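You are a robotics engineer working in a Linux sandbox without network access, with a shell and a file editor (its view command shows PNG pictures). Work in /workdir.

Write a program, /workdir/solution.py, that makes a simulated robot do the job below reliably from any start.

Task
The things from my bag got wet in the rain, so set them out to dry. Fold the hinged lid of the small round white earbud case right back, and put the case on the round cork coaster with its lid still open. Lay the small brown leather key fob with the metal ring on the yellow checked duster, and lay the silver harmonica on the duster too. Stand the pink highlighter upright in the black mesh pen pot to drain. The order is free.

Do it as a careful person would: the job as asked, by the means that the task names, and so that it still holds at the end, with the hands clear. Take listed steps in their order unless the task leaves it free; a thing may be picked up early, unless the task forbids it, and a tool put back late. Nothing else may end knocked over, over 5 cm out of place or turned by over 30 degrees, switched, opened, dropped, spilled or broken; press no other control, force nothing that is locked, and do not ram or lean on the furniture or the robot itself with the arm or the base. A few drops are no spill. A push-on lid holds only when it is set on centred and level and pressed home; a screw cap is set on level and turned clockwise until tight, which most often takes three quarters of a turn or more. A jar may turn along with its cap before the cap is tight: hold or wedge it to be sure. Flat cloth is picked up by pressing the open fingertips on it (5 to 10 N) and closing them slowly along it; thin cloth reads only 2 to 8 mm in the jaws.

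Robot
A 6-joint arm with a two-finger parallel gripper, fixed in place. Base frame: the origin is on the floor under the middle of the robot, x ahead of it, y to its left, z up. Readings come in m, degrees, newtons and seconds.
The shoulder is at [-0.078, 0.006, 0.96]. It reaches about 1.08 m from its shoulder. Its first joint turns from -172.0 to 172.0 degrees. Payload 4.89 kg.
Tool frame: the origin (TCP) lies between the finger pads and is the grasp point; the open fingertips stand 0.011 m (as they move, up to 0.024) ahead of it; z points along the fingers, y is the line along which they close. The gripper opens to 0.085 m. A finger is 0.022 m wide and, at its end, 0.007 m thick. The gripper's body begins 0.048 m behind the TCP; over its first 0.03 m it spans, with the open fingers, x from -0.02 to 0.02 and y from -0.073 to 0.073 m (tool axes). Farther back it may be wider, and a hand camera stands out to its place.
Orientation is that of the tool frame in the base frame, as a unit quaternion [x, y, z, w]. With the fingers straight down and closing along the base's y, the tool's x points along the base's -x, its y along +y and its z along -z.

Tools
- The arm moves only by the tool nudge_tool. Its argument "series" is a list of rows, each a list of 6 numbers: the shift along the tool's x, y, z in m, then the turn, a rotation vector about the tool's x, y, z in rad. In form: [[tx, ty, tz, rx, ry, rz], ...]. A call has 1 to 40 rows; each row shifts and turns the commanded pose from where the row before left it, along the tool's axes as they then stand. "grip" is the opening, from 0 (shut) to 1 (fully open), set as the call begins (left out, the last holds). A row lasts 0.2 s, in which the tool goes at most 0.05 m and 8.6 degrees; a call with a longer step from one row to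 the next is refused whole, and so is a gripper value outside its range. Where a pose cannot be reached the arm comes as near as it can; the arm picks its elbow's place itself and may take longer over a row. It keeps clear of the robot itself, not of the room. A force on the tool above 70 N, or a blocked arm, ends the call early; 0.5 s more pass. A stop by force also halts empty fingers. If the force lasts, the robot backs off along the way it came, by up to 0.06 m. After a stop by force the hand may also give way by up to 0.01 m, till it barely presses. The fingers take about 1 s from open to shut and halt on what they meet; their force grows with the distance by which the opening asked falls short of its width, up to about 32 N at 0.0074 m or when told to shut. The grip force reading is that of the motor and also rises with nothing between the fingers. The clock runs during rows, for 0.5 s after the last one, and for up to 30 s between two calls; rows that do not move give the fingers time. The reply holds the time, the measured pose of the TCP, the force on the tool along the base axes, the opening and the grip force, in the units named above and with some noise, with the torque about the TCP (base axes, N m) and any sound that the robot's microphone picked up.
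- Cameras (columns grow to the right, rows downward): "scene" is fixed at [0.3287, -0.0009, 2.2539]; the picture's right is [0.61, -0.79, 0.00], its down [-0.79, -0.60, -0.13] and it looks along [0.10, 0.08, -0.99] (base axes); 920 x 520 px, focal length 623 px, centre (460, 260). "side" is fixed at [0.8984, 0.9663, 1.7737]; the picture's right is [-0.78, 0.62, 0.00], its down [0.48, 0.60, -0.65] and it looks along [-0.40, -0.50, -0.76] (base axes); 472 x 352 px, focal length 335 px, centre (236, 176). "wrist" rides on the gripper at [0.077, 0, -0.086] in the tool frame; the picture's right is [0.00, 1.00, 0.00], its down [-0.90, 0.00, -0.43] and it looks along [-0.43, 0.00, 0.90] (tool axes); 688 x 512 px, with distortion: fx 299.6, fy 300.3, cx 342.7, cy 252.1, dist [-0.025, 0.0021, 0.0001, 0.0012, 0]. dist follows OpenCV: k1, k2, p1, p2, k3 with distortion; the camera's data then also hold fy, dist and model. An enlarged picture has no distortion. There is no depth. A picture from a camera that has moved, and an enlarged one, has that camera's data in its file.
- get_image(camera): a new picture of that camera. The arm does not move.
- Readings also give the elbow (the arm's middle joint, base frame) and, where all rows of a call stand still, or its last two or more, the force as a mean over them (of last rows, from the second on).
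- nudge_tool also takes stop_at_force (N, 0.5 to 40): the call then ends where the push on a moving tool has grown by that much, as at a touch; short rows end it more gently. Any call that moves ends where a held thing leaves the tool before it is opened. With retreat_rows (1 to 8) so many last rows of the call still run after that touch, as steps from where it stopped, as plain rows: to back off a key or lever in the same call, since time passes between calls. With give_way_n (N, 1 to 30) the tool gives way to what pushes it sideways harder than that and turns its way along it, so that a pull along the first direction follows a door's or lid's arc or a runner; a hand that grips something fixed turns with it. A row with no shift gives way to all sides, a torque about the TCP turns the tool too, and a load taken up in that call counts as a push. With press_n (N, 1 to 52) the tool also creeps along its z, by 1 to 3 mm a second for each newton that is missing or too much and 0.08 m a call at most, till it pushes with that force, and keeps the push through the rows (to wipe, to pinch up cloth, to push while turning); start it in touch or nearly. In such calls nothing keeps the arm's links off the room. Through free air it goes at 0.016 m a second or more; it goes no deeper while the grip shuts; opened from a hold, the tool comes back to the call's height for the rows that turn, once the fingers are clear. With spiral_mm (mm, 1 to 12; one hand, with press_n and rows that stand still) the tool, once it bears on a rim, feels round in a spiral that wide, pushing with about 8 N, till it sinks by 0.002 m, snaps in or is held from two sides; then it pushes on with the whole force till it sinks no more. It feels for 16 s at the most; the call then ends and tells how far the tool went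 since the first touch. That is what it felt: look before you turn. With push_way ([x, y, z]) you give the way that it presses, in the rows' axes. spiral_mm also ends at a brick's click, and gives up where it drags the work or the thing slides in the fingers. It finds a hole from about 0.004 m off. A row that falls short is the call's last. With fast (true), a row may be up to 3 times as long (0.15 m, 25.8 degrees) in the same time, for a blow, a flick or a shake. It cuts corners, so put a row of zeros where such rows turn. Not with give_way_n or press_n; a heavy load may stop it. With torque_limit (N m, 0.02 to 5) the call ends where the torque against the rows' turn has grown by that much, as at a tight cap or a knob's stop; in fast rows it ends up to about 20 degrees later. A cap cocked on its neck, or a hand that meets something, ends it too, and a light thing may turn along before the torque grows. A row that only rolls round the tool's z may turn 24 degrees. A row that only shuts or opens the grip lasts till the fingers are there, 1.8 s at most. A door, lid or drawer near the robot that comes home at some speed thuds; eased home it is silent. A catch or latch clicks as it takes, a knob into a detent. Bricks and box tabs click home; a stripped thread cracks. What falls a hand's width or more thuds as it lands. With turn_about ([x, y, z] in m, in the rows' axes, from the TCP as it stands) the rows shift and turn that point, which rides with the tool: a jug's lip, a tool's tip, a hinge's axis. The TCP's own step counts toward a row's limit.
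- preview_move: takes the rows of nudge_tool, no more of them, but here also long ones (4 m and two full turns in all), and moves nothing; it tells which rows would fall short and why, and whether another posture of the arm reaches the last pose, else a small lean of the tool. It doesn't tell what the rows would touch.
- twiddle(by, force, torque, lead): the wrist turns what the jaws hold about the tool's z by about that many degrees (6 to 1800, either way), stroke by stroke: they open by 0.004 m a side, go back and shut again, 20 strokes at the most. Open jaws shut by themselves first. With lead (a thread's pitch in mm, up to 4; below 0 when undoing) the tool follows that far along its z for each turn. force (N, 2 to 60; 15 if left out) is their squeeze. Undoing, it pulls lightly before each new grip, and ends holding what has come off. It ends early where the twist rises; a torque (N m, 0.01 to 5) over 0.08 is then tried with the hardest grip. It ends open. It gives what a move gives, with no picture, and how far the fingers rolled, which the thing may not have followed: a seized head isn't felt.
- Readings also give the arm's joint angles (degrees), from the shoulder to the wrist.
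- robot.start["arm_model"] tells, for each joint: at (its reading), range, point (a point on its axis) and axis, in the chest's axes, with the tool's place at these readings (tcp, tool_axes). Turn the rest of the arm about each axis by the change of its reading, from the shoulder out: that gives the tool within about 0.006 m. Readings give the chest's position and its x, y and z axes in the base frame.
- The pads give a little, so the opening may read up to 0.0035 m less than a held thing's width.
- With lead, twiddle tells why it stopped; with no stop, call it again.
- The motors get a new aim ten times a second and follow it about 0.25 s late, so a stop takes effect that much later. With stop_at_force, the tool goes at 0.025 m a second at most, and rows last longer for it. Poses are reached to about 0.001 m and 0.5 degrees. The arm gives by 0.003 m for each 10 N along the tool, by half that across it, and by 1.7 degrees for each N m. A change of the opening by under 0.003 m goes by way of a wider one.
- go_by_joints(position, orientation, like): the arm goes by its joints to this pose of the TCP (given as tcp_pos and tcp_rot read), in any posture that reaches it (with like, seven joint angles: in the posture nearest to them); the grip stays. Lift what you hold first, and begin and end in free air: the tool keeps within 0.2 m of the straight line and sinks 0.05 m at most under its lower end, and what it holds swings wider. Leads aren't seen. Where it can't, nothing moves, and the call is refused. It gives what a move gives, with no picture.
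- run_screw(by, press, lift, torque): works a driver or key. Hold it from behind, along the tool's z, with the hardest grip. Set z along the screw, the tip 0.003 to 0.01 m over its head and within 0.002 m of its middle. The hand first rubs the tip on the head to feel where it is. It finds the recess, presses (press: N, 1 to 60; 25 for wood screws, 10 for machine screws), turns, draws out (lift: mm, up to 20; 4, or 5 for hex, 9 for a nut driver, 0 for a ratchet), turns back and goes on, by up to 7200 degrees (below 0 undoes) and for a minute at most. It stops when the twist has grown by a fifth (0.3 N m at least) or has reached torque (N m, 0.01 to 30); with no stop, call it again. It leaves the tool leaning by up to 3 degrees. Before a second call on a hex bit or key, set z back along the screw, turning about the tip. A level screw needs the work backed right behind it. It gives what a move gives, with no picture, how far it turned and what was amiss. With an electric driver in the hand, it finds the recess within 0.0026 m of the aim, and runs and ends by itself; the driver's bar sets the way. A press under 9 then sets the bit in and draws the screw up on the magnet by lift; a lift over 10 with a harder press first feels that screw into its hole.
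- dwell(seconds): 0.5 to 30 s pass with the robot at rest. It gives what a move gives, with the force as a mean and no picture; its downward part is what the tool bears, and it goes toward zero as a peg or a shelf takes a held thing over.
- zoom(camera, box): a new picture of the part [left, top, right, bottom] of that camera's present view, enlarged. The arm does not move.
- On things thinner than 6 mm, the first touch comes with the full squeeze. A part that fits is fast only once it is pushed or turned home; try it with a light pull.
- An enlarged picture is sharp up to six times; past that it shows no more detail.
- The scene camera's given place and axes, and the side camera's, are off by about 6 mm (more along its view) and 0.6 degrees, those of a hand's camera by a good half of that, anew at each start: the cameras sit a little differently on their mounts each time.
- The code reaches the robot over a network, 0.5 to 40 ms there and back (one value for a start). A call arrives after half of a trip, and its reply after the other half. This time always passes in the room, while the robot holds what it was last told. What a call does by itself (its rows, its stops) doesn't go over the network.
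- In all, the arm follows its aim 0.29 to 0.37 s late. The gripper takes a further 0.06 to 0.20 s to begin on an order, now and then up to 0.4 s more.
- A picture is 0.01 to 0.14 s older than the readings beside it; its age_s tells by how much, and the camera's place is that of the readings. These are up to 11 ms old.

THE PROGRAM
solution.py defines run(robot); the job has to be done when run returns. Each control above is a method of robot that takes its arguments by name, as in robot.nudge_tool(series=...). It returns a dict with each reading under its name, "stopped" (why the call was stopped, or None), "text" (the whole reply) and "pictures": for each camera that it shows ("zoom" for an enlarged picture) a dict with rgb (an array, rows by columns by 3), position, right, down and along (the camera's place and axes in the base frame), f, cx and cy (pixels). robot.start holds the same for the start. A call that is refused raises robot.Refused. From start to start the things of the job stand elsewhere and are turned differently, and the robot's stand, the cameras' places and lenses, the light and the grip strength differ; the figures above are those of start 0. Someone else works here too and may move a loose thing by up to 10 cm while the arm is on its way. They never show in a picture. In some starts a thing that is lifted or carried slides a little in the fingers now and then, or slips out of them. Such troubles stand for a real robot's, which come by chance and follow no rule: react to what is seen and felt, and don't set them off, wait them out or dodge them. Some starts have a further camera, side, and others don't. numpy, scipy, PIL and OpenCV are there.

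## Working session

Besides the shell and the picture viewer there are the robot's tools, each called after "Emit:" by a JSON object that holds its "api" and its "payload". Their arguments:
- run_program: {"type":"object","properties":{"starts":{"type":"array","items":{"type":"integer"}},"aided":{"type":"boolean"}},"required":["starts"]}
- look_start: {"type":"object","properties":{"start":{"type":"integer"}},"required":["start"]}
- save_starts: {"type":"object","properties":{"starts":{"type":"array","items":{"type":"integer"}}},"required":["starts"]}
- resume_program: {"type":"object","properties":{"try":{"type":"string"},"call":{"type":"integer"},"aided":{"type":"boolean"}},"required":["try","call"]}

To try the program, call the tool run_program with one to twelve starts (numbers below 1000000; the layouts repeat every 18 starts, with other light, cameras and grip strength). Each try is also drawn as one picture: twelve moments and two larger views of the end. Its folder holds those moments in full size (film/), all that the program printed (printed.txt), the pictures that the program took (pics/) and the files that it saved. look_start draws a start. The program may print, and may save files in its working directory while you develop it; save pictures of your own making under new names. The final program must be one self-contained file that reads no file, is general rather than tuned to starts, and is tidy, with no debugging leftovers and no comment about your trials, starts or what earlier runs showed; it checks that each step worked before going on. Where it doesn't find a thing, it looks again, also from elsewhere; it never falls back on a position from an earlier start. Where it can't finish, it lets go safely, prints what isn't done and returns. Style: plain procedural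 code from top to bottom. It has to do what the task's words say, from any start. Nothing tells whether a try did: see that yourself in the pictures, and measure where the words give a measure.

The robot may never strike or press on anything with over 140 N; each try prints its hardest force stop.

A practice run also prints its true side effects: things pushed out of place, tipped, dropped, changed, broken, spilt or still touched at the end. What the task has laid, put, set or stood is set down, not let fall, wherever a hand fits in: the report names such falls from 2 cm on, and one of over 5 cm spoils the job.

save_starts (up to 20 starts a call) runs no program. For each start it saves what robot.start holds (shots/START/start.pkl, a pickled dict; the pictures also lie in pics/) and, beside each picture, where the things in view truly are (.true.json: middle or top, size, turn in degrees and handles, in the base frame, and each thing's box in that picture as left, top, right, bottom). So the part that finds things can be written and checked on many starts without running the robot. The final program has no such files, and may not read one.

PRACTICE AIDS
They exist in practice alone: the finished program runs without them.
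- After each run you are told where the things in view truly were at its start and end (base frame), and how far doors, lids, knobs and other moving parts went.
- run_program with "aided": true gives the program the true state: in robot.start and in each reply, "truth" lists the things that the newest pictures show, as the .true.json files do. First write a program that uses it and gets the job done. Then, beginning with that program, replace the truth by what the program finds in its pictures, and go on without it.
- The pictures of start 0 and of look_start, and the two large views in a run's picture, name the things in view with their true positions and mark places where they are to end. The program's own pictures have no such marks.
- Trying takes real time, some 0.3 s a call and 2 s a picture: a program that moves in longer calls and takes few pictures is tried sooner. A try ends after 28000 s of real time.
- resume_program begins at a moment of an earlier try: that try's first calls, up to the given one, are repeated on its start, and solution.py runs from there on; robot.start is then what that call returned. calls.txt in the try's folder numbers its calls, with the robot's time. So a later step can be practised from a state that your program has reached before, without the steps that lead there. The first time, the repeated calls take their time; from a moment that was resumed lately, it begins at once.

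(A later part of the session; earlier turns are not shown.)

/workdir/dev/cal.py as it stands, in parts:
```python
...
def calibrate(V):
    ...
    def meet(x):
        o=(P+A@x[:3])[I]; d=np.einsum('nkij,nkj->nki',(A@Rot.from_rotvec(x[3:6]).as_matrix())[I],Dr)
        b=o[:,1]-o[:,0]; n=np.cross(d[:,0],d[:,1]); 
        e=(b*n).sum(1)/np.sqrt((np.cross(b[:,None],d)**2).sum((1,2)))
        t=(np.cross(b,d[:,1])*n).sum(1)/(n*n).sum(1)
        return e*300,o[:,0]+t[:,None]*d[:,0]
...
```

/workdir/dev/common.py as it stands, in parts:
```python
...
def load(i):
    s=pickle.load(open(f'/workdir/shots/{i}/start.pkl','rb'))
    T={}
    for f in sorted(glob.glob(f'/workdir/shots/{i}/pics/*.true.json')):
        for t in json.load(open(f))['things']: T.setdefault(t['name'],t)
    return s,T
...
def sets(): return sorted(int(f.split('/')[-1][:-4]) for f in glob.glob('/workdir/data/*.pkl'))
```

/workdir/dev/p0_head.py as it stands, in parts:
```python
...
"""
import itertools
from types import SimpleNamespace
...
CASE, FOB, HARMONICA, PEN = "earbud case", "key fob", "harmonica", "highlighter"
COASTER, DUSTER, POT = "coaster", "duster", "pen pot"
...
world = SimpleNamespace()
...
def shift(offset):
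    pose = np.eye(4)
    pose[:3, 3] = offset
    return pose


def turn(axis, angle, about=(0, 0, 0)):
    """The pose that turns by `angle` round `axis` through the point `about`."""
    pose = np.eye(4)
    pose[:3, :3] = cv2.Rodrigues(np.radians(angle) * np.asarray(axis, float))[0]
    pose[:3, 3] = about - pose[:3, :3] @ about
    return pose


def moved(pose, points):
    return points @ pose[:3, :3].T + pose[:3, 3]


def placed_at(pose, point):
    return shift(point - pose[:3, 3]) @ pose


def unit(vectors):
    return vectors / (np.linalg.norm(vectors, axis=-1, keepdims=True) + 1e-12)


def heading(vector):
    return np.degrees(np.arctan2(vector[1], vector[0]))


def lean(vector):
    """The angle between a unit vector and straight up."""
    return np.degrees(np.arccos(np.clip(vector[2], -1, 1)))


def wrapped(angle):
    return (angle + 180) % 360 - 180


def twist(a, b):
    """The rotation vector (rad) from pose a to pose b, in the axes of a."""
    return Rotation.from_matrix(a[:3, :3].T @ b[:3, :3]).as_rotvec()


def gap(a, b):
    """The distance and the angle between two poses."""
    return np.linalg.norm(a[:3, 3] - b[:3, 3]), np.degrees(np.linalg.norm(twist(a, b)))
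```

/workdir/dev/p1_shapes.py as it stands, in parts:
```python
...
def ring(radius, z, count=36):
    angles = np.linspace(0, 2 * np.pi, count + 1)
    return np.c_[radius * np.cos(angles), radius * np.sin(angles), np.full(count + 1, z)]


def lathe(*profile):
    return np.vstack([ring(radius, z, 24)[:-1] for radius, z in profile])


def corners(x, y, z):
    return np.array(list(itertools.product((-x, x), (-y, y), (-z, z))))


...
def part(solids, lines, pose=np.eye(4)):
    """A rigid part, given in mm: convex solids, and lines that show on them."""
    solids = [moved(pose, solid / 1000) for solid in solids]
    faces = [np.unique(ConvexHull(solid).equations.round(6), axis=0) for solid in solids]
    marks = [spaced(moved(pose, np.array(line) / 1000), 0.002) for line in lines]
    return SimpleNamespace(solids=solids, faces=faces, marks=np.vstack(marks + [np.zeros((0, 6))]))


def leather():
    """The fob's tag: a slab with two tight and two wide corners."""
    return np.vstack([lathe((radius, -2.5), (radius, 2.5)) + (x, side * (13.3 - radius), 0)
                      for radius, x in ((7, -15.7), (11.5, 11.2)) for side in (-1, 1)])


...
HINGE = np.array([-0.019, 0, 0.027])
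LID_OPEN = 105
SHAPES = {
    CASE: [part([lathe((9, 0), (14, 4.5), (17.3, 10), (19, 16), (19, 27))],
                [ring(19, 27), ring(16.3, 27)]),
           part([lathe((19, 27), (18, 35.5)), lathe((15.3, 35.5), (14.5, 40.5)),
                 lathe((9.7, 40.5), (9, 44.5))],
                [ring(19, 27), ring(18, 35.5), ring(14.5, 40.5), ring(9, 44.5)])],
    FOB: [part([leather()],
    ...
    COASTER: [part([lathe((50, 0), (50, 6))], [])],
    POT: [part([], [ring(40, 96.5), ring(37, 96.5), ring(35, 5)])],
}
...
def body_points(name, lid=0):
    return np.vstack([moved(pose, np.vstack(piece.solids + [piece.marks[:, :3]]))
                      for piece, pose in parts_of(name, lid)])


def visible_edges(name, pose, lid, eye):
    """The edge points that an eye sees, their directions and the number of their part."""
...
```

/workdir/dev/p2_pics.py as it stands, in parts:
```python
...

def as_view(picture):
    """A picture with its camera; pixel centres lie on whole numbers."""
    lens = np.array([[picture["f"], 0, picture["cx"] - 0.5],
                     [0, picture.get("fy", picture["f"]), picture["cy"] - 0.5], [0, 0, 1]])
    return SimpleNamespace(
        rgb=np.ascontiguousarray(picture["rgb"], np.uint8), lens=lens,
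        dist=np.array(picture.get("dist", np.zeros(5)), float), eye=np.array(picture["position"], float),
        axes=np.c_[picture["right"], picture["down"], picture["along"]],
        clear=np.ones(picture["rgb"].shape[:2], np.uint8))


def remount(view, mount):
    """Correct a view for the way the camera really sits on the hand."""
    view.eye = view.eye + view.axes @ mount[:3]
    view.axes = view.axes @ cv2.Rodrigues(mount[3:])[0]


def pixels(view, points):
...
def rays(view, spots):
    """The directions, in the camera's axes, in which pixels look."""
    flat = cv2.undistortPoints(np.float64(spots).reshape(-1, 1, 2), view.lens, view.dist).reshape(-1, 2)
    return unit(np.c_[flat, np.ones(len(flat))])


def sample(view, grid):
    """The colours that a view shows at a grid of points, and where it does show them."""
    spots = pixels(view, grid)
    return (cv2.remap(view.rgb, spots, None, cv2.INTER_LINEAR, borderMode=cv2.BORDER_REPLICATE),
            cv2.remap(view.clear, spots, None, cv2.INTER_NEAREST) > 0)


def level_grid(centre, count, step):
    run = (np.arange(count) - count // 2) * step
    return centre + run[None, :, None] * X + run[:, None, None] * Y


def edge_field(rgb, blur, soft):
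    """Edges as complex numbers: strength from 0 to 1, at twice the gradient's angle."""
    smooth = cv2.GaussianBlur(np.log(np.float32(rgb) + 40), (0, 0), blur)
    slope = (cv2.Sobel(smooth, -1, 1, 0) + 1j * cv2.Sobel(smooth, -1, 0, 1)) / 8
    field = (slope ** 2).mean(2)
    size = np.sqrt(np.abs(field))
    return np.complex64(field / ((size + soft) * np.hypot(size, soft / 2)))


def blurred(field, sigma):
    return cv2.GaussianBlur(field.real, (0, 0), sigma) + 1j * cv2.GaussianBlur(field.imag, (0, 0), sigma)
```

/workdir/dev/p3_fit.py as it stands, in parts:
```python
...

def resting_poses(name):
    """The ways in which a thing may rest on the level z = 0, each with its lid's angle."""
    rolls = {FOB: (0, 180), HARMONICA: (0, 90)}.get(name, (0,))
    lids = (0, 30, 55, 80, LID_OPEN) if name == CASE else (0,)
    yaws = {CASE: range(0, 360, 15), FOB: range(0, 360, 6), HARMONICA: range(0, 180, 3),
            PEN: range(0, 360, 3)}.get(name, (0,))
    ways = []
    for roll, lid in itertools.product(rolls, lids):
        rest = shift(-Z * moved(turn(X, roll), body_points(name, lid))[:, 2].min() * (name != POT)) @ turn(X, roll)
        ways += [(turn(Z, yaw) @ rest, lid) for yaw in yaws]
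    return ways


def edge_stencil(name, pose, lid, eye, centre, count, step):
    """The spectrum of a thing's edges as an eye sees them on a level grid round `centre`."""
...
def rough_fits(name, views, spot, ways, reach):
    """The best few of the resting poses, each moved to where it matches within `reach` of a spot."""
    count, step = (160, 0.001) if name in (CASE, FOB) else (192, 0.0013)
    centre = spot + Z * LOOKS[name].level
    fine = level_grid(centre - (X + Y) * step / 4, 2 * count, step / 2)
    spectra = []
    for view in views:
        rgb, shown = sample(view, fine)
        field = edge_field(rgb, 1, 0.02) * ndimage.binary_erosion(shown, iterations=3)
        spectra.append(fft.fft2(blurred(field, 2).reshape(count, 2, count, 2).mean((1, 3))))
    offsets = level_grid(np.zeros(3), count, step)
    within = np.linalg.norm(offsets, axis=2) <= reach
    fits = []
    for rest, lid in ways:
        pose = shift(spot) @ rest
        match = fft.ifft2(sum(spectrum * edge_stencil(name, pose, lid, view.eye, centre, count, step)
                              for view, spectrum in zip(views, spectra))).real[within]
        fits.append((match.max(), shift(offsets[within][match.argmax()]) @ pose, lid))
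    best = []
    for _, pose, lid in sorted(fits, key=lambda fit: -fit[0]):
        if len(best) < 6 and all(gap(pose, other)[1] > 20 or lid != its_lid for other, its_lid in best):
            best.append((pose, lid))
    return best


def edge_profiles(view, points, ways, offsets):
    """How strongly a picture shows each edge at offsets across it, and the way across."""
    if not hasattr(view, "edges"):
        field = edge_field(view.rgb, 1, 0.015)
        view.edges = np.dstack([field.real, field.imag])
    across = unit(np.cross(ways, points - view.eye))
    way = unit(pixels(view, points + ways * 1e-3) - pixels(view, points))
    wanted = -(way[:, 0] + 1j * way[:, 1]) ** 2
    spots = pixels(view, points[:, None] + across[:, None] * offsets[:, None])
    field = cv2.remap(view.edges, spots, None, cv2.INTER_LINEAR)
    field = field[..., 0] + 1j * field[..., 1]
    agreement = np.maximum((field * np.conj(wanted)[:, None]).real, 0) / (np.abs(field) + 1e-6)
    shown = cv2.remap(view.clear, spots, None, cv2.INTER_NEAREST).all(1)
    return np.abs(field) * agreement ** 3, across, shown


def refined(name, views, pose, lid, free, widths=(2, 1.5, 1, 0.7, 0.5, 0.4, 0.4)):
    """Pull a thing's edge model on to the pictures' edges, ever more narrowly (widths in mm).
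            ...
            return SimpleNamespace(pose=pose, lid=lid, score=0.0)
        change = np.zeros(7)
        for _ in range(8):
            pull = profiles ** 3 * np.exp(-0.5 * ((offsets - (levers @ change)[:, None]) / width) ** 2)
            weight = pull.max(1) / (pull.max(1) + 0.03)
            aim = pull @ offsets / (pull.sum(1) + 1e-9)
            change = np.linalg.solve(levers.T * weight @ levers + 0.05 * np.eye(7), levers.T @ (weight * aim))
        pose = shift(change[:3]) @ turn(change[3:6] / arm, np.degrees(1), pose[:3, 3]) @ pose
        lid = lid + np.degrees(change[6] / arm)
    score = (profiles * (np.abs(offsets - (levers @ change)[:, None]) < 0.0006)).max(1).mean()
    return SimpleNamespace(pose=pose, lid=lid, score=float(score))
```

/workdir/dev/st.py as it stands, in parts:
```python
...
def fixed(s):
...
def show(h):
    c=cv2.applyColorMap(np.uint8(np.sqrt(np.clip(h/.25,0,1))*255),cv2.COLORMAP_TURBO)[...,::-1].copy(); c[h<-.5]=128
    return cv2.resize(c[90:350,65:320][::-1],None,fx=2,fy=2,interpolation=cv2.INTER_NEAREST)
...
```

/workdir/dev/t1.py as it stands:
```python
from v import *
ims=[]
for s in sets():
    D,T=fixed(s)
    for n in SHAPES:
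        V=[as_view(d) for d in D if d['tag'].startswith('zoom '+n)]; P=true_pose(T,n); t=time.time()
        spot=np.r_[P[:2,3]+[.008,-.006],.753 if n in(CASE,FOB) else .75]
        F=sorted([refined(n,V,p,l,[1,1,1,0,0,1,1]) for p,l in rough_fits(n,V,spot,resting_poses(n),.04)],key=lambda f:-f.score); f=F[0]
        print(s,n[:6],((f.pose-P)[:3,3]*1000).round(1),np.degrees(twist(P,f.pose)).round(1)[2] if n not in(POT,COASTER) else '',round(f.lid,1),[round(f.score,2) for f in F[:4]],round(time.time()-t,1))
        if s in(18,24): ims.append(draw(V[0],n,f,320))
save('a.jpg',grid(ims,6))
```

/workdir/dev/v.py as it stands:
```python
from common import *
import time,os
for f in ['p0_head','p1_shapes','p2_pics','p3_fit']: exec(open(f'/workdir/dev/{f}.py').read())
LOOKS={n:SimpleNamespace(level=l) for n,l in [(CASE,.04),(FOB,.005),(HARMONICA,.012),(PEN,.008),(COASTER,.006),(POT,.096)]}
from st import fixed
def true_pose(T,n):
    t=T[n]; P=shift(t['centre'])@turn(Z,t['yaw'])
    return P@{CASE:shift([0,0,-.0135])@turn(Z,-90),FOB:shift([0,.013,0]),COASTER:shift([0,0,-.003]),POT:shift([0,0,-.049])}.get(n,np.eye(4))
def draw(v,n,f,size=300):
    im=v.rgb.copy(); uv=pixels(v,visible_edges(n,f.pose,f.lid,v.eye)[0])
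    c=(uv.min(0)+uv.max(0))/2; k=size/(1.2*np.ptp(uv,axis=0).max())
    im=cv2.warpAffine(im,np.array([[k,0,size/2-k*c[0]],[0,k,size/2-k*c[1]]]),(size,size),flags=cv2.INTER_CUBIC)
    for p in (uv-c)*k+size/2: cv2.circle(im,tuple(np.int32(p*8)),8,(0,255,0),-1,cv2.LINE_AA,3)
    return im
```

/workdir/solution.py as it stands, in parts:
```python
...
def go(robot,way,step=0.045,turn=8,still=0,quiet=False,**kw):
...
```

View /workdir/view/a.jpg

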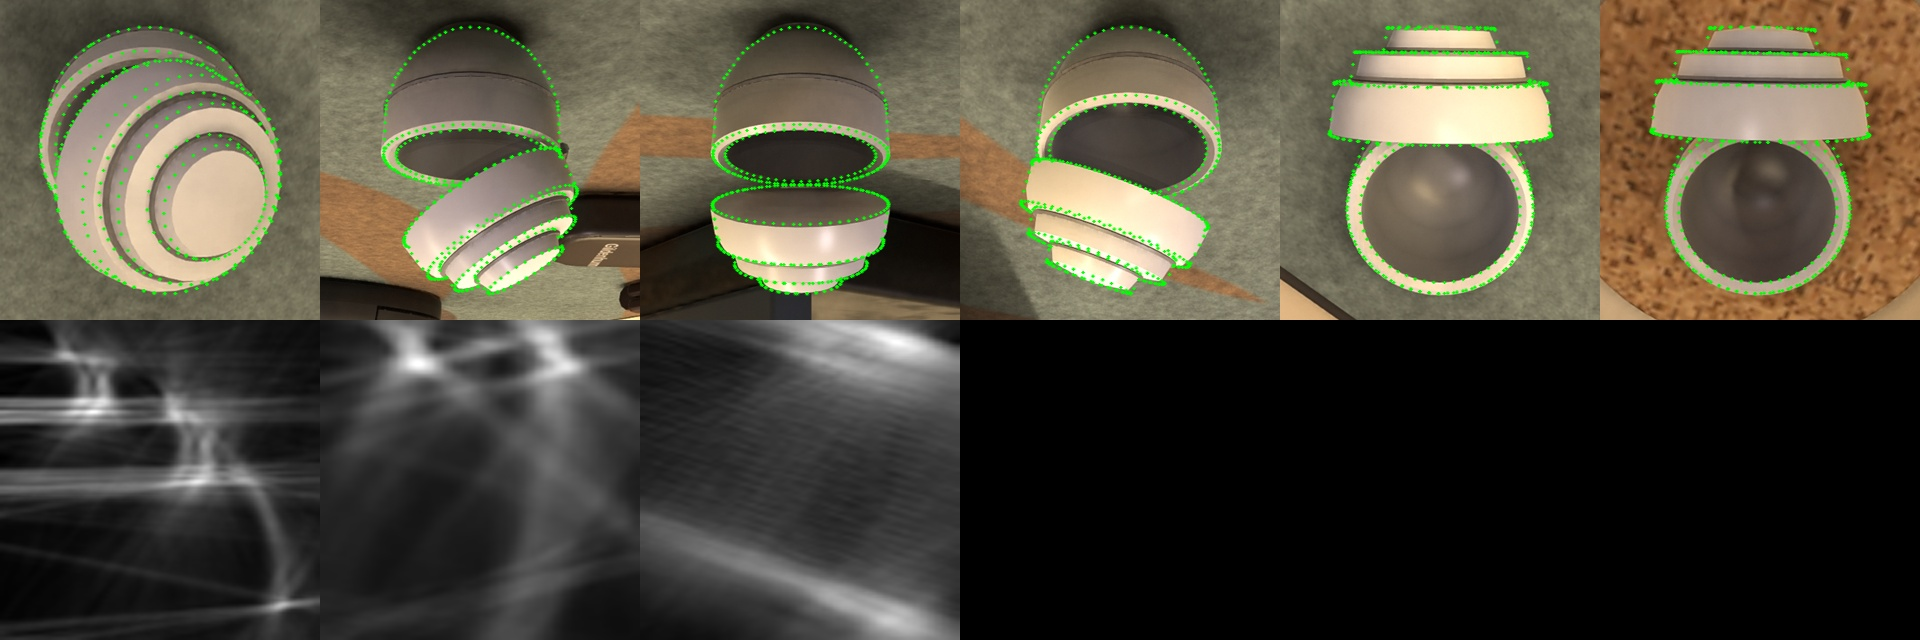

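```bash
cd /workdir/dev; python3 - <<'E'
s=open('p1_shapes.py').read()
s=s.replace("ring(16.3, 27)","ring(16, 27)")
s=s.replace("""part([lathe((19, 27), (18, 35.5)), lathe((15.3, 35.5), (14.5, 40.5)),
                 lathe((9.7, 40.5), (9, 44.5))],
                [ring(19, 27), ring(18, 35.5), ring(14.5, 40.5), ring(9, 44.5)])]""","""part([lathe((19, 27), (18.5, 32), (17.3, 35.8)), lathe((15.2, 35.8), (13.7, 40.5)),
                 lathe((10, 40.5), (8.3, 44.4))],
                [ring(19, 27), ring(17.3, 35.8), ring(15.1, 36.3), ring(13.7, 40.5),
                 ring(9.9, 41), ring(8.3, 44.4)])]""")
s=s.replace("[ring(40, 96.5), ring(37, 96.5), ring(35, 5)]","[ring(40.4, 96.5), ring(37, 96.5), ring(38.5, 4)]")
open('p1_shapes.py','w').write(s)
s=open('p2_pics.py').read()
s=s.replace("field / ((size + soft) * np.hypot(size, soft / 2))","field / ((size + 1e-6) * np.hypot(cv2.dilate(size, np.ones((3, 3))), soft))")
open('p2_pics.py','w').write(s)
s=open('p3_fit.py').read()
s=s.replace("edge_field(view.rgb, 1, 0.015)","edge_field(view.rgb, 1, 0.025)").replace("edge_field(rgb, 1, 0.02)","edge_field(rgb, 1, 0.03)")
s=s.replace("lid = lid + np.degrees(change[6] / arm)","lid = np.clip(lid + np.degrees(change[6] / arm), 0, LID_OPEN + 3)")
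open('p3_fit.py','w').write(s)
E
python3 t1.py | sort -k2,2; cat > col.py <<'E'
from v import *
R={}
def add(v,T,tag):
    lg=np.log(np.float32(v.rgb)+8); ch=np.dstack([lg[...,0]-lg[...,1],lg[...,1]-lg[...,2],lg[...,1]])
    g=v.rgb[...,1]; k=(ch[...,0]>0)&(ch[...,0]<.4)&(ch[...,1]>.1)&(ch[...,1]<.6)&(g>130)&(v.rgb[...,0]<250)
    w=np.median(ch[k],0); R.setdefault((tag,'wood'),[]).append(w)
    for n in list(SHAPES)+[DUSTER]:
        if n not in T: continue
        P=shift(T[n]['centre']) if n==DUSTER else true_pose(T,n)
        hx,hy,z={CASE:(.008,.008,.042),FOB:(.015,.006,.003),HARMONICA:(.04,.008,.01),PEN:(.04,.003,.003),COASTER:(.03,.03,.006),POT:(.02,.02,.005),DUSTER:(.06,.06,0)}[n]
        G=moved(P,level_grid(Z*0,9,.25)*[hx,hy,0]+Z*z); uv=np.int32(pixels(v,G).round()).reshape(-1,2)
        if uv.min()<0 or uv[:,0].max()>687 or uv[:,1].max()>285: continue
        R.setdefault((tag,n),[]).append(np.median(ch[uv[:,1],uv[:,0]],0)-w)
for s in sets():
    D,T=fixed(s)
    for d in D:
        if d['tag'][:3]=='ful': add(as_view(d),T,'w')
for i in range(18):
    s,T=load(i); add(as_view(s['pictures']['wrist']),T,'s')
for k in sorted(R): print(k,len(R[k]),*[np.percentile(np.array(R[k])[:,j],[2,50,98]).round(2) for j in range(3)])
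E
python3 col.py
```

```text
18 coaste [ 0.5 -1.3  0.8]  0.0 [0.72] 0.3
19 coaste [-0.7 -1.   1.4]  0.0 [0.71] 0.3
20 coaste [-0.3  0.1  1.2]  0.0 [0.71] 0.3
24 coaste [ 0.8 -0.5  1. ]  0.0 [0.71] 0.3
25 coaste [-0.1  0.6  1.6]  0.0 [0.72] 0.4
18 earbud [ 0.5 -0.8 -0.9] 0.4 30.5 [0.79, 0.79, 0.79, 0.62] 1.9
19 earbud [-0.2 -0.4 -1. ] -1.3 30.6 [0.81, 0.81, 0.81, 0.81] 2.0
20 earbud [-0.3  0.8 -1.5] 0.9 30.6 [0.82, 0.81, 0.81, 0.57] 2.0
24 earbud [ 1.  -0.5 -0.8] -0.7 30.7 [0.82, 0.82, 0.82, 0.53] 2.0
25 earbud [0.1 0.6 0.1] 1.5 30.4 [0.79, 0.79, 0.79, 0.54] 3.1
18 harmon [-0.3 -0.7 -2. ] -0.3 0.0 [0.71, 0.65, 0.25, 0.25] 1.0
19 harmon [-1.  -1.  -1.6] -0.7 0.0 [0.7, 0.65, 0.31, 0.27] 1.0
20 harmon [ 0.1  0.4 -2. ] 0.4 0.0 [0.75, 0.69, 0.29, 0.27] 0.8
24 harmon [ 1.8  1.2 -3.6] -178.8 0.0 [0.67, 0.67, 0.6, 0.6] 1.2
25 harmon [-3.  -1.4  7.1] 0.6 0.0 [0.67, 0.66, 0.36, 0.3] 1.3
18 highli [ 0.3 -1.6  0.3] 0.3 0.0 [0.68, 0.57, 0.32, 0.27] 1.1
19 highli [-0.  -0.6  0.5] -0.1 0.0 [0.69, 0.6, 0.21, 0.21] 1.1
20 highli [-0.3  0.4 -0.1] -0.1 0.0 [0.69, 0.61, 0.3, 0.27] 1.0
24 highli [ 0.6 -0.3  0.4] 0.1 0.0 [0.71, 0.62, 0.32, 0.22] 1.3
25 highli [0.3 1.  1. ] -0.4 0.0 [0.68, 0.54, 0.29, 0.29] 1.6
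18 key fo [ 1.1 -0.2 -1.9] 0.4 0.0 [0.67, 0.51, 0.47, 0.46] 0.7
19 key fo [-0.  -0.2 -1.6] 2.2 0.0 [0.68, 0.5, 0.5, 0.48] 0.8
20 key fo [-0.3  0.4 -1.2] -1.2 0.0 [0.67, 0.51, 0.5, 0.47] 0.8
24 key fo [-0.1 -1.9  0.8] 1.1 0.0 [0.69, 0.52, 0.52, 0.49] 1.1
25 key fo [-0.2 -0.1  0.2] 0.7 0.0 [0.69, 0.53, 0.52, 0.48] 1.2
18 pen po [-0.  -1.6  3.9]  0.0 [0.76] 0.3
19 pen po [-1.  -1.1  3.7]  0.0 [0.74] 0.3
20 pen po [-0.6 -0.2  3.6]  0.0 [0.74] 0.3
24 pen po [ 0.3 -0.8  4.1]  0.0 [0.75] 0.3
25 pen po [-0.3  0.1  4.5]  0.0 [0.76] 0.4
('s', 'coaster') 7 [0.14 0.16 0.23] [0.18 0.22 0.29] [-0.3  -0.15 -0.04]
('s', 'duster') 7 [0.12 0.13 0.14] [0.68 0.71 0.72] [-0.22 -0.19  0.01]
('s', 'earbud case') 8 [-0.13 -0.11 -0.09] [-0.24 -0.17 -0.14] [0.14 0.28 0.46]
('s', 'harmonica') 2 [0.03 0.03 0.03] [-0.    0.01  0.02] [-1.   -0.96 -0.93]
('s', 'highlighter') 5 [0.24 0.26 0.3 ] [-0.25 -0.23 -0.2 ] [-0.39 -0.14  0.09]
('s', 'key fob') 7 [0.04 0.08 0.13] [-0.05 -0.01  0.02] [-0.86 -0.66 -0.53]
('s', 'pen pot') 3 [-0.02 -0.02 -0.01] [-0.1  -0.07 -0.05] [-1.45 -1.21 -1.07]
('s', 'wood') 18 [0.12 0.17 0.22] [0.26 0.29 0.33] [5.08 5.22 5.33]
('w', 'coaster') 46 [0.15 0.16 0.18] [0.19 0.21 0.24] [-0.33 -0.2  -0.03]
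('w', 'duster') 17 [0.07 0.12 0.14] [0.69 0.7  0.72] [-0.19 -0.13  0.12]
('w', 'earbud case') 56 [-0.2  -0.11 -0.08] [-0.28 -0.18 -0.16] [0.12 0.22 0.5 ]
('w', 'harmonica') 52 [-0.13 -0.04 -0.  ] [-0.2  -0.1  -0.04] [-0.83 -0.52  0.26]
('w', 'highlighter') 65 [0.15 0.25 0.29] [-0.28 -0.26 -0.22] [-0.3  -0.14  0.09]
('w', 'key fob') 40 [0.02 0.05 0.09] [-0.07 -0.05 -0.  ] [-0.93 -0.76 -0.53]
('w', 'pen pot') 56 [-0.08 -0.05 -0.03] [-0.18 -0.14 -0.1 ] [-1.18 -0.85 -0.55]
('w', 'wood') 105 [0.11 0.18 0.23] [0.25 0.32 0.37] [5.08 5.19 5.34]
```

```bash
cd /workdir/dev; cat >> p1_shapes.py <<'E'
# ---------------------------------------------------------------- the shape of the hand

FULL_OPENING = 0.085
CAMERA = np.array([0.077, 0, -0.086])
POINTING_DOWN = turn(X, 180)


def fingertip(opening):
    """How far the fingertips stand ahead of the TCP; they swing forward as they close."""
    return np.sqrt(0.0575 ** 2 - (opening / 2 - 0.0055) ** 2) - 0.033


def block(front, back):
    """The corners of a block between two sections, each (x from, x to, y from, y to, z)."""
    return np.array([(x, y, face[4]) for face in (front, back) for x in face[:2] for y in face[2:4]])


def finger_blocks(opening):
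    tip, half = fingertip(opening), opening / 2
    sections = [(-0.011, 0.011, half, half + 0.0075, tip),
                (-0.011, 0.011, half, half + 0.014, tip - 0.034),
                (-0.02, 0.02, half + 0.001, half + 0.031, tip - 0.05),
                (-0.02, 0.02, 0.008, 0.073, -0.072)]
    finger = [block(front, back) for front, back in zip(sections, sections[1:])]
    return finger + [piece * (1, -1, 1) for piece in finger]


def skin(piece, step):
    """Points on the surface of a block."""
    piece = piece.reshape(2, 2, 2, 3)
    counts = [int(np.abs(np.diff(piece, axis=axis)).max() / step) + 2 for axis in range(3)]
    at = np.array(list(itertools.product(*[np.linspace(0, 1, count) for count in counts])))
    at = at[((at == 0) | (at == 1)).any(1)]
    share = np.stack([1 - at, at], -1)
    return np.einsum("ni,nj,nk,ijkd->nd", share[:, 0], share[:, 1], share[:, 2], piece)


@functools.cache
def hand_points(opening):
    palm = block((-0.038, 0.038, -0.045, 0.045, -0.068), (-0.043, 0.043, -0.045, 0.045, -0.2))
    camera = block((0.04, 0.103, -0.025, 0.025, -0.073), (0.04, 0.113, -0.025, 0.025, -0.125))
    return np.vstack([skin(piece, 0.008) for piece in finger_blocks(opening)]
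                     + [skin(palm, 0.014), skin(camera, 0.012)])


E
cat >> p2_pics.py <<'E'
def blank_out(view, points):
    """Mark what a convex body hides in a view as not seen."""
    spots = pixels(view, points)
    cv2.fillConvexPoly(view.clear, cv2.convexHull(np.int32(spots)), 0)


def shades(rgb):
    """The logarithms of red over green, of green over blue, and of green."""
    red, green, blue = np.moveaxis(np.log(np.float32(rgb) + 8), -1, 0)
    return np.stack([red - green, green - blue, green], -1)


def wood_shade(views):
    """The shade of the bare desk, against which all colours are judged."""
    rgb = np.vstack([view.rgb[::4, ::4].reshape(-1, 3) for view in views])
    light = rgb[(rgb[:, 1] >= np.percentile(rgb[:, 1], 75)) & (rgb[:, 0] < 252)]
    return np.median(shades(light if len(light) else rgb), 0)


def looks(level, top, tint, spread, lightness):
    return SimpleNamespace(level=level, top=top, tint=tint, spread=spread, lightness=lightness)


# The height at which a thing's outline lies, its full height, and its shades less those of the desk.
LOOKS = {
    CASE: looks(0.04, 0.066, (-0.13, -0.21), (0.09, 0.09), (-0.7, 2)),
    FOB: looks(0.005, 0.008, (0.05, -0.04), (0.08, 0.1), (-1.6, -0.2)),
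    HARMONICA: looks(0.012, 0.028, (-0.04, -0.08), (0.13, 0.17), (-2, 2)),
    PEN: looks(0.008, 0.017, (0.26, -0.25), (0.14, 0.11), (-1.2, 2)),
    COASTER: looks(0.006, 0.006, (0.16, 0.22), (0.1, 0.13), (-1, 2)),
    POT: looks(0.096, 0.099, (-0.04, -0.1), (0.1, 0.15), (-3, -0.2)),
    DUSTER: looks(0.002, 0.004, (0.14, 0.66), (0.2, 0.28), (-1, 2)),
}


def likeness(name, rgb, wood):
    """How well each pixel has a thing's colour, from 0 to 1."""
    look, shade = LOOKS[name], shades(rgb) - wood
    off = (((shade[..., :2] - look.tint) / look.spread) ** 2).sum(-1)
    return (look.lightness[0] < shade[..., 2]) * (shade[..., 2] < look.lightness[1]) / (1 + off ** 2)


E
cat > p4_map.py <<'E'
# ---------------------------------------------------------------- spotting a thing

def likely_spots(name, views):
    """The places at which the views show a thing's colour and outline, the likeliest first."""
    count, step = 800, 0.0016
    wood = wood_shade(views) if views[0].fixed else world.wood
    middle = np.mean([view.eye + view.axes[:, 2] * 0.2 for view in views], 0)
    foot = np.r_[middle[:2], world.desk + 0.002]
    centre = foot + Z * LOOKS[name].level
    grid = level_grid(centre, count, step)
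    edges, colour, seen = 0, 0, 0.3
    for view in views:
        rgb, shown = sample(view, grid)
        edges = edges + edge_field(rgb, 0.6, 0.04) * shown
        colour = colour + likeness(name, rgb, wood) * shown
        seen = seen + shown
    radius = {DUSTER: 0.05, COASTER: 0.02, POT: 0.02}.get(name, 0.006)
    score = cv2.GaussianBlur(colour / seen, (0, 0), radius / step)
    if name != DUSTER:
        spectrum = fft.fft2(blurred(np.complex64(edges / seen), 0.7))
        ways = [(rest, lid) for rest, lid, _ in resting_poses(name)[::2]]
        match = 0
        for rest, lid in ways:
            stencil = edge_stencil(name, shift(foot) @ rest, lid, centre + Z, centre, count, step)
            match = np.maximum(match, fft.ifft2(spectrum * stencil).real)
        score *= match
    standing = ndimage.median_filter(world.heights, 5)[cells(grid)]
    score *= (standing < LOOKS[name].top + 0.02) | (name in (COASTER, DUSTER, POT))
    score *= np.linalg.norm((grid - world.base)[..., :2], axis=2) < FARTHEST
    spots = []
    while len(spots) < 3 and score.max() > (0.3 if name == DUSTER else 0.04):
        spot = grid[np.unravel_index(score.argmax(), score.shape)]
        log("spot", name, spot, score.max())  #DEV
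        spots.append(np.r_[spot[:2], foot[2]])
        score[np.linalg.norm(grid - spot, axis=2) < 0.04 + 2 * radius] = 0
    return spots


# ---------------------------------------------------------------- calibration and the height map

CELL, CELLS, MAP_CORNER = 0.004, 650, -1.3


def camera_mount(views):
    """The hand camera's offset and turn on its mount: those that make matched features' rays meet."""
    sift = cv2.SIFT_create(1200, contrastThreshold=0.02, enable_precise_upscale=True)
    features = []
    for view in views:
        grey = cv2.cvtColor(view.rgb, cv2.COLOR_RGB2GRAY)
        keys, codes = sift.detectAndCompute(grey, cv2.erode(view.clear, np.ones((25, 25))))
        features.append((rays(view, [key.pt for key in keys]), codes))
    pairs, sights = [], []
    for i, j in itertools.combinations(range(len(views)), 2):
        if np.linalg.norm(views[i].eye - views[j].eye) < 0.45:
            for best, second in cv2.BFMatcher().knnMatch(features[i][1], features[j][1], k=2):
                if best.distance < 0.7 * second.distance:
                    pairs.append((i, j))
                    sights.append((features[i][0][best.queryIdx], features[j][0][best.trainIdx]))
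    pairs, sights = np.array(pairs), np.array(sights)
    axes, eyes = np.array([view.axes for view in views]), np.array([view.eye for view in views])
    usual = np.repeat([0.004, 0.006], 3)

    def misses(mount):
        between = np.diff((eyes + axes @ mount[:3])[pairs], axis=1)
        ways = np.einsum("nkij,nkj->nki", (axes @ cv2.Rodrigues(mount[3:])[0])[pairs], sights)
        skew = (between[:, 0] * np.cross(ways[:, 0], ways[:, 1])).sum(1)
        return np.r_[300 * skew / np.linalg.norm(np.cross(between, ways), axis=(1, 2)), mount / usual / 4]

    mount = np.zeros(6)
    for scale in (2, 0.25):
        mount = least_squares(misses, mount, loss="cauchy", f_scale=scale, x_scale=usual).x
    log("mount", mount * 1000, len(pairs), np.median(abs(misses(mount))))  #DEV
    return mount


def stereo_points(a, b):
    """The surface points that two views from the same height both show."""
    base = np.linalg.norm((b.eye - a.eye)[:2])
    along = (b.eye - a.eye) * (1, 1, 0) / base
    height = a.eye[2] - world.desk
    step, span, half = height / 245, 128, 240
    middle = (a.eye + b.eye) / 2 + (a.axes[:, 2] - 0.3 * a.axes[:, 1]) * height
    grid = (np.r_[middle[:2], world.desk] + np.arange(-half - span, half)[None, :, None] * step * along
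            + np.arange(-half, half)[:, None, None] * step * np.cross(Z, along))
    (left, in_left), (right, in_right) = sample(a, grid), sample(b, grid)
    in_left, in_right = [ndimage.binary_erosion(shown, iterations=5) for shown in (in_left, in_right)]
    left, right = np.log(np.float32(left) + 25), np.log(np.float32(right) + 25)
    right += np.median((left - right)[in_left & in_right], 0)
    left, right = [np.uint8(np.clip((picture - 3.2) * 100, 0, 255)) for picture in (left, right)]
    matcher = cv2.StereoSGBM_create(-12, span, 5, P1=400, P2=2400, disp12MaxDiff=1, preFilterCap=31,
                                    uniquenessRatio=12, speckleWindowSize=50, speckleRange=1,
                                    mode=cv2.STEREO_SGBM_MODE_HH)
    parallax = matcher.compute(left, right) / 16
    row, column = np.nonzero((parallax > -11) & in_left)
    parallax = parallax[row, column]
    twin = np.clip(np.round(column - parallax).astype(int), 0, grid.shape[1] - 1)
    alike = in_right[row, twin] & (np.abs(np.int16(left[row, column]) - right[row, twin]).max(1) < 25)
    share = parallax * step / (base + parallax * step)
    return (grid[row, column] + (a.eye - grid[row, column]) * share[:, None])[alike]


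def surface_points(views):
    """The points on which successive stereo pairs of a row of views agree."""
    clouds = [stereo_points(a, b) for a, b in zip(views, views[1:])]
    return np.vstack([cloud[np.isfinite(cKDTree(other).query(cloud, distance_upper_bound=0.0035)[0])]
                      for cloud, other in zip(clouds, clouds[1:])])


def cells(points):
    index = np.clip(np.round((points[..., :2] - MAP_CORNER) / CELL).astype(int), 0, CELLS - 1)
    return index[..., 1], index[..., 0]


def add_to_map(points):
    np.maximum.at(world.heights, cells(points), points[:, 2] - world.desk)
    world.solid[cells(points[points[:, 2] > world.desk - 0.004])] = True


def footprint(points, margin):
    """The cells under a convex body and within a margin of it."""
    covered = np.zeros((CELLS, CELLS), np.uint8)
    cv2.fillConvexPoly(covered, cv2.convexHull(np.int32(np.c_[cells(points)[::-1]])), 1)
    return widened(covered, margin) > 0


def widened(heights, margin):
    size = 2 * round(margin / CELL) + 1
    return cv2.dilate(heights, cv2.getStructuringElement(cv2.MORPH_ELLIPSE, (size, size)))


def thing_points(name):
    thing = world.things[name]
    return thing.outline if name == DUSTER else moved(thing.pose, body_points(name, thing.lid))


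def clear_known_things():
    """Take the things of the job out of the height map: their models stand for them."""
    for name in world.things.keys() - {DUSTER}:
        under = footprint(thing_points(name), 0.012) & (world.heights < LOOKS[name].top + 0.016)
        world.heights[under | footprint(thing_points(name), 0.02 if name == POT else 0.004)] = 0


def obstacles(*ignored):
    """The heights above the desk of all that stands on it, but for the named things."""
    heights = np.where(world.heights > 0.011, world.heights, 0)
    # What is taller than a mug may go on, and spread out, above what the camera saw of it.
    tall = cv2.blur(np.float32(heights > 0.125), (5, 5)) > 0.2
    heights = np.maximum(heights, widened(np.float32(tall), 0.028) * 0.24)
    for name in world.things.keys() - {DUSTER, *ignored}:
        points = thing_points(name)
        heights = np.maximum(heights, footprint(points, 0) * (points[:, 2].max() - world.desk))
    return np.float32(heights)


def surroundings(*ignored):
    """The obstacles, made ready for asking how far something stays from them."""
    heights = obstacles(*ignored)
    lowest = cv2.erode(heights, np.ones((3, 3)))
    points = [np.zeros((1, 3))]
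    for depth in np.arange(0, heights.max(), CELL):
        row, column = np.nonzero((heights > 0) & (heights - depth >= lowest))
        points.append(np.c_[column * CELL + MAP_CORNER, row * CELL + MAP_CORNER,
                            world.desk + heights[row, column] - depth])
    return SimpleNamespace(tops=world.desk + heights, tree=cKDTree(np.vstack(points)),
                           near=world.desk + widened(heights, 0.016),
                           far=world.desk + widened(heights, ARM_RADIUS))


def clearance(room, points):
    """The least distance of points from the obstacles, up to 0.03; negative inside one."""
    tops = room.tops[cells(points)]
    depth = np.where(tops > world.desk + 0.001, tops - points[:, 2], -1).max()
    return -depth if depth > 0 else min(0.03, room.tree.query(points, distance_upper_bound=0.03)[0].min())


E
cat > p5_move.py <<'E'
# ---------------------------------------------------------------- the arm

ARM_RADIUS = 0.06
FARTHEST = 1.12


def arm_pose(joints):
    """The tool's pose at these joint angles, and each joint's axis and place."""
    model, pose = world.arm, shift(world.chest)
    axes, places = [], []
    for axis, point, angle in zip(model["axis"], np.array(model["point"]), joints - model["at"]):
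        axes.append(pose[:3, :3] @ axis)
        places.append(moved(pose, point))
        pose = pose @ turn(axis, angle, point)
    tool = shift(model["tcp"])
    tool[:3, :3] = np.transpose(model["tool_axes"])
    return pose @ tool, np.array(axes), np.array(places)


def joints_for(pose, spare=1.0, seed=None):
    """The joint angles, elbow up, for a pose; None if they are not `spare` within their limits."""
    bearing = heading(pose[:3, 3] - world.base) - 8
    joints = np.array([bearing, 30, 0, 85, 115, 90, wrapped(bearing + 180 - heading(pose[:3, 0]))]
                      if seed is None else seed, float)
    for _ in range(30):
        reached, axes, places = arm_pose(joints)
        error = np.r_[(pose - reached)[:3, 3], 0.3 * reached[:3, :3] @ twist(reached, pose)]
        if np.linalg.norm(error) < 5e-4:
            joints[6] = wrapped(joints[6]) if seed is None else joints[6]
            room = np.minimum(joints - (-160, -13, -9, 7, -30, 12, -173),
                              (160, 105, 9, 145, 240, 168, 173) - joints)
            return joints if (room > spare * np.array([5, 4, 0, 12, 5, 8, 6])).all() else None
        slopes = np.c_[np.cross(axes, reached[:3, 3] - places), 0.3 * axes].T
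        change = np.degrees(slopes.T @ np.linalg.solve(slopes @ slopes.T + 1e-4 * np.eye(6), error))
        joints += change * min(1, 20 / np.abs(change).max())
    return None


def arm_clearance(room, joints):
    """How far the forearm and the wrist stay above what is under them."""
    pose, _, places = arm_pose(joints)
    chain = np.vstack([places[3:6], moved(pose, -0.242 * Z)])
    points = np.vstack([np.linspace(a, b, 5) for a, b in zip(chain, chain[1:])])
    return (points[:, 2] - room.far[cells(points)]).min() - ARM_RADIUS


def take_readings(reply):
    world.tcp = shift(reply["tcp_pos"])
    world.tcp[:3, :3] = Rotation.from_quat(reply["tcp_rot"]).as_matrix()
    world.joints = np.array(reply["joint angles"])
    world.width = reply["width"]


def between(a, b, share, turn_share=None):
    rotation = turn(twist(a, b), np.degrees(share if turn_share is None else turn_share))
    return shift((b - a)[:3, 3] * share) @ a @ rotation


def rows_through(poses):
    return [np.r_[a[:3, :3].T @ (b - a)[:3, 3], twist(a, b)].tolist() for a, b in zip(poses, poses[1:])]


def follow(robot, path, step=0.04, pause=0, **options):
    """Move the tool through the poses of a path; tell whether it got to the end."""
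    poses = [world.aim]
    for goal in path:
        start = poses[-1]
        distance, angle = gap(start, goal)
        count = int(max(distance / step, angle / 8)) + 1
        poses += [between(start, goal, (k + 1) / count) for k in range(count)]
    poses += poses[-1:] * pause
    for first in range(1, len(poses), 40):
        leg = [world.aim] + poses[first:first + 40]
        reply = robot.nudge_tool(series=rows_through(leg), **options)
        take_readings(reply)
        distance, angle = gap(leg[-1], world.tcp)
        if reply["stopped"] or distance > 0.008 or angle > 3 or "out of reach" in reply["text"]:
            # Rows are relative to the commanded pose, so find out where that was left.
            passed = [between(a, b, share) for a, b in zip(leg, leg[1:]) for share in np.linspace(0, 1, 21)]
            nearest = min(passed, key=lambda pose: np.dot(gap(pose, world.tcp), (1000, 1)))
            on_path = np.dot(gap(nearest, world.tcp), (1000, 1)) < 4
            log("short", reply["stopped"], on_path, distance, angle, reply["wrist_force"], [l for l in reply["text"].split("\n") if "reach" in l or "sound" in l or "heard" in l])  #DEV
            world.aim, world.steady = (nearest, world.steady) if on_path else (world.tcp, 1)
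            return False
        world.aim = leg[-1]
        if gap(leg[0], leg[-1])[0] > 0.02:
            world.steady += 1
            world.aim = between(world.aim, world.tcp, 0.3, 1 / world.steady)
    return True


def set_opening(robot, opening, pause=2):
    take_readings(robot.nudge_tool(series=[[0.0] * 6] * pause, grip=float(min(1, opening / FULL_OPENING))))


def lower_to(robot, pose, force=4):
    """Feel the way to a pose; tell whether something was touched before it."""
    return not follow(robot, [pose], step=0.004, stop_at_force=force)


def routes(room, goal):
    """Paths to a pose that clear the obstacles, the best first.

    A load is taken round things rather than over them, and stays over the desk.
    """
    end = joints_for(goal, 0)
    if end is None:
        return []
    points = hand_points(round(world.width + 0.002, 2))
    load = np.zeros(3)
    if world.held:
        load = world.held.pose[:3, 3]
        points = np.vstack([points, moved(world.held.pose, load_points(world.held))])
    count = int(np.clip(max(gap(world.aim, goal)[0] / 0.02, np.abs(end - world.joints).max() / 7), 4, 36))
    shares = np.linspace(0, 1, count)
    plain = [arm_pose(world.joints + (end - world.joints) * share)[0] for share in shares]
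    plain[0], plain[-1] = world.aim, goal
    aside = unit(np.cross(Z, (goal - world.aim)[:3, 3] + 1e-6 * X))
    bends = itertools.product(np.linspace(-0.16, 0.16, 9), np.linspace(-0.08, 0.08, 5)) if world.held else [(0, 0)]
    desk = ndimage.binary_erosion(ndimage.binary_closing(world.solid, iterations=3), iterations=9)
    found = []
    for (bow, wave), inward in itertools.product(bends, (0, 0.05, -0.05, 0.12)):
        path = np.array(plain)
        path[:, :3, 3] += np.outer(bow * np.sin(np.pi * shares) + wave * np.sin(2 * np.pi * shares), aside)
        path[:, :3, 3] -= unit((path[:, :3, 3] - world.base) * (1, 1, 0)) * inward * np.sin(np.pi * shares)[:, None]
        swept = points @ path[:, :3, :3].transpose(0, 2, 1) + path[:, None, :3, 3]
        needed = path[:, 2, 3] + (room.near[cells(swept)] + 0.02 - swept[..., 2]).max(1)
        needed = ndimage.maximum_filter1d(needed, 3)
        if not world.held:
            needed = np.maximum(needed, path[:, 2, 3])
        path[:, 2, 3] = np.minimum(np.maximum.accumulate(needed), np.maximum.accumulate(needed[::-1])[::-1])
        track = path[:, :3, :3] @ load + path[:, :3, 3]
        risk = 1
        if world.held:
            risk = (1 + 25 * (track[:, 2] - world.desk) + 12 * ~desk[cells(track)]
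                    + 6 * (room.near[cells(track)] > world.desk + 0.012))[1:]
        found.append(((np.linalg.norm(np.diff(track, axis=0), axis=1) * risk).sum(), list(path) + [goal]))
    return [path for _, path in sorted(found, key=lambda route: route[0])]


def can_follow(room, path):
    joints = world.joints
    for pose in path:
        joints = joints_for(pose, 0, joints)
        if joints is None or arm_clearance(room, joints) < 0.004:
            return False
    return True


def travel(robot, goal, pause=1, **options):
    """Bring the tool to a pose in free air."""
    room = surroundings()
    for path in itertools.islice((path for path in routes(room, goal) if can_follow(room, path)), 8):
        preview = robot.preview_move(series=rows_through([world.aim] + path))
        if "short by" not in preview["text"]:
            if not follow(robot, path, 0.03 if world.held else 0.045, pause, **options):
                raise RuntimeError("the arm was stopped on its way")
            return
        log("preview", preview["text"])  #DEV
    raise RuntimeError("there is no clear way for the arm")


E
cat > p6_look.py <<'E'
# ---------------------------------------------------------------- looking

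def hand_view(robot, points=None):
    """A picture of the hand camera; with points, an enlarged one of the part that shows them."""
    if points is None:
        view = as_view(robot.get_image(camera="wrist")["pictures"]["wrist"])
    else:
        spots = pixels(world.camera, moved(world.camera_tcp @ np.linalg.inv(world.tcp), points))
        size = np.array(world.camera.clear.shape[::-1])
        half = size / 2 * np.clip((np.ptp(spots, axis=0) / size).max(), 1 / 6, 0.9)
        middle = np.clip((spots.min(0) + spots.max(0)) / 2, half, size - half)
        box = [int(edge) for edge in np.r_[middle - half, middle + half]]
        view = as_view(robot.zoom(camera="wrist", box=box)["pictures"]["zoom"])
    remount(view, world.mount)
    for piece in finger_blocks(world.width) + [corners(0.038, 0.04, 0.001) - 0.066 * Z]:
        blank_out(view, moved(world.tcp, piece))
    if world.held:
        blank_out(view, moved(world.tcp @ world.held.pose, load_points(world.held)))
    keep(view)  #DEV
    return view


def camera_at(eye, yaw, pitch=0, roll=0):
    """The tool pose that puts the hand camera at a point; `yaw` is the side on which it rides."""
    return shift(eye) @ turn(Z, yaw) @ POINTING_DOWN @ turn(X, roll) @ turn(Y, pitch) @ shift(-CAMERA)


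def sweep(robot, bearings, radius, height, outward):
    """Pictures from an arc round the robot, with the picture's long side across the arc."""
    side = 1 if bearings[-1] > bearings[0] else -1
    views = []
    for bearing in bearings:
        eye = np.r_[world.base[:2], world.desk + height] + turn(Z, bearing)[:3, 0] * radius
        travel(robot, camera_at(eye, bearing + 90 * side, 10, -outward * side), grip=1)
        views.append(hand_view(robot))
    return views


def survey(robot):
    """Look over the desk; calibrate the hand camera and measure the desk's height the first time."""
    rows = [sweep(robot, np.linspace(90, 10, 10), 0.62, 0.5, 20),
            sweep(robot, np.linspace(20, 90, 12), 0.76, 0.4, 0)]
    if not world.overview:
        world.wood = wood_shade(rows[0] + rows[1])
        world.mount = camera_mount(rows[0] + rows[1])
        for view in rows[0] + rows[1]:
            remount(view, world.mount)
    points = np.vstack([surface_points(row) for row in rows])
    if not world.overview:
        levels = []
        for view in rows[1]:
            some = points[None, ::len(points) // 30000 + 1]
            rgb, shown = sample(view, some)
            levels.append(some[shown & (np.abs(shades(rgb) - world.wood) < (0.04, 0.05, 0.3)).all(2), 2])
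        world.desk = np.median(np.concatenate(levels))
        log("desk", world.desk, world.wood)  #DEV
    add_to_map(points)
    clear_known_things()
    world.overview = rows[0] + rows[1]
    return world.overview


def viewpoints(spot, slant):
    """Three reachable poses from which the hand camera looks down on a spot."""
    bearing = heading(spot - world.base)
    for extra, side in itertools.product((0, 5, -5, 10, -10, 15, -15, 20, -20, 25, 30), (180, 100, 260)):
        frame = shift(spot) @ turn(Z, bearing + side)
        back = 0.39 * np.tan(np.radians(9 + slant + extra))
        poses = [camera_at(moved(frame, np.array([back + x, y, 0.39])), bearing + side, -slant - extra)
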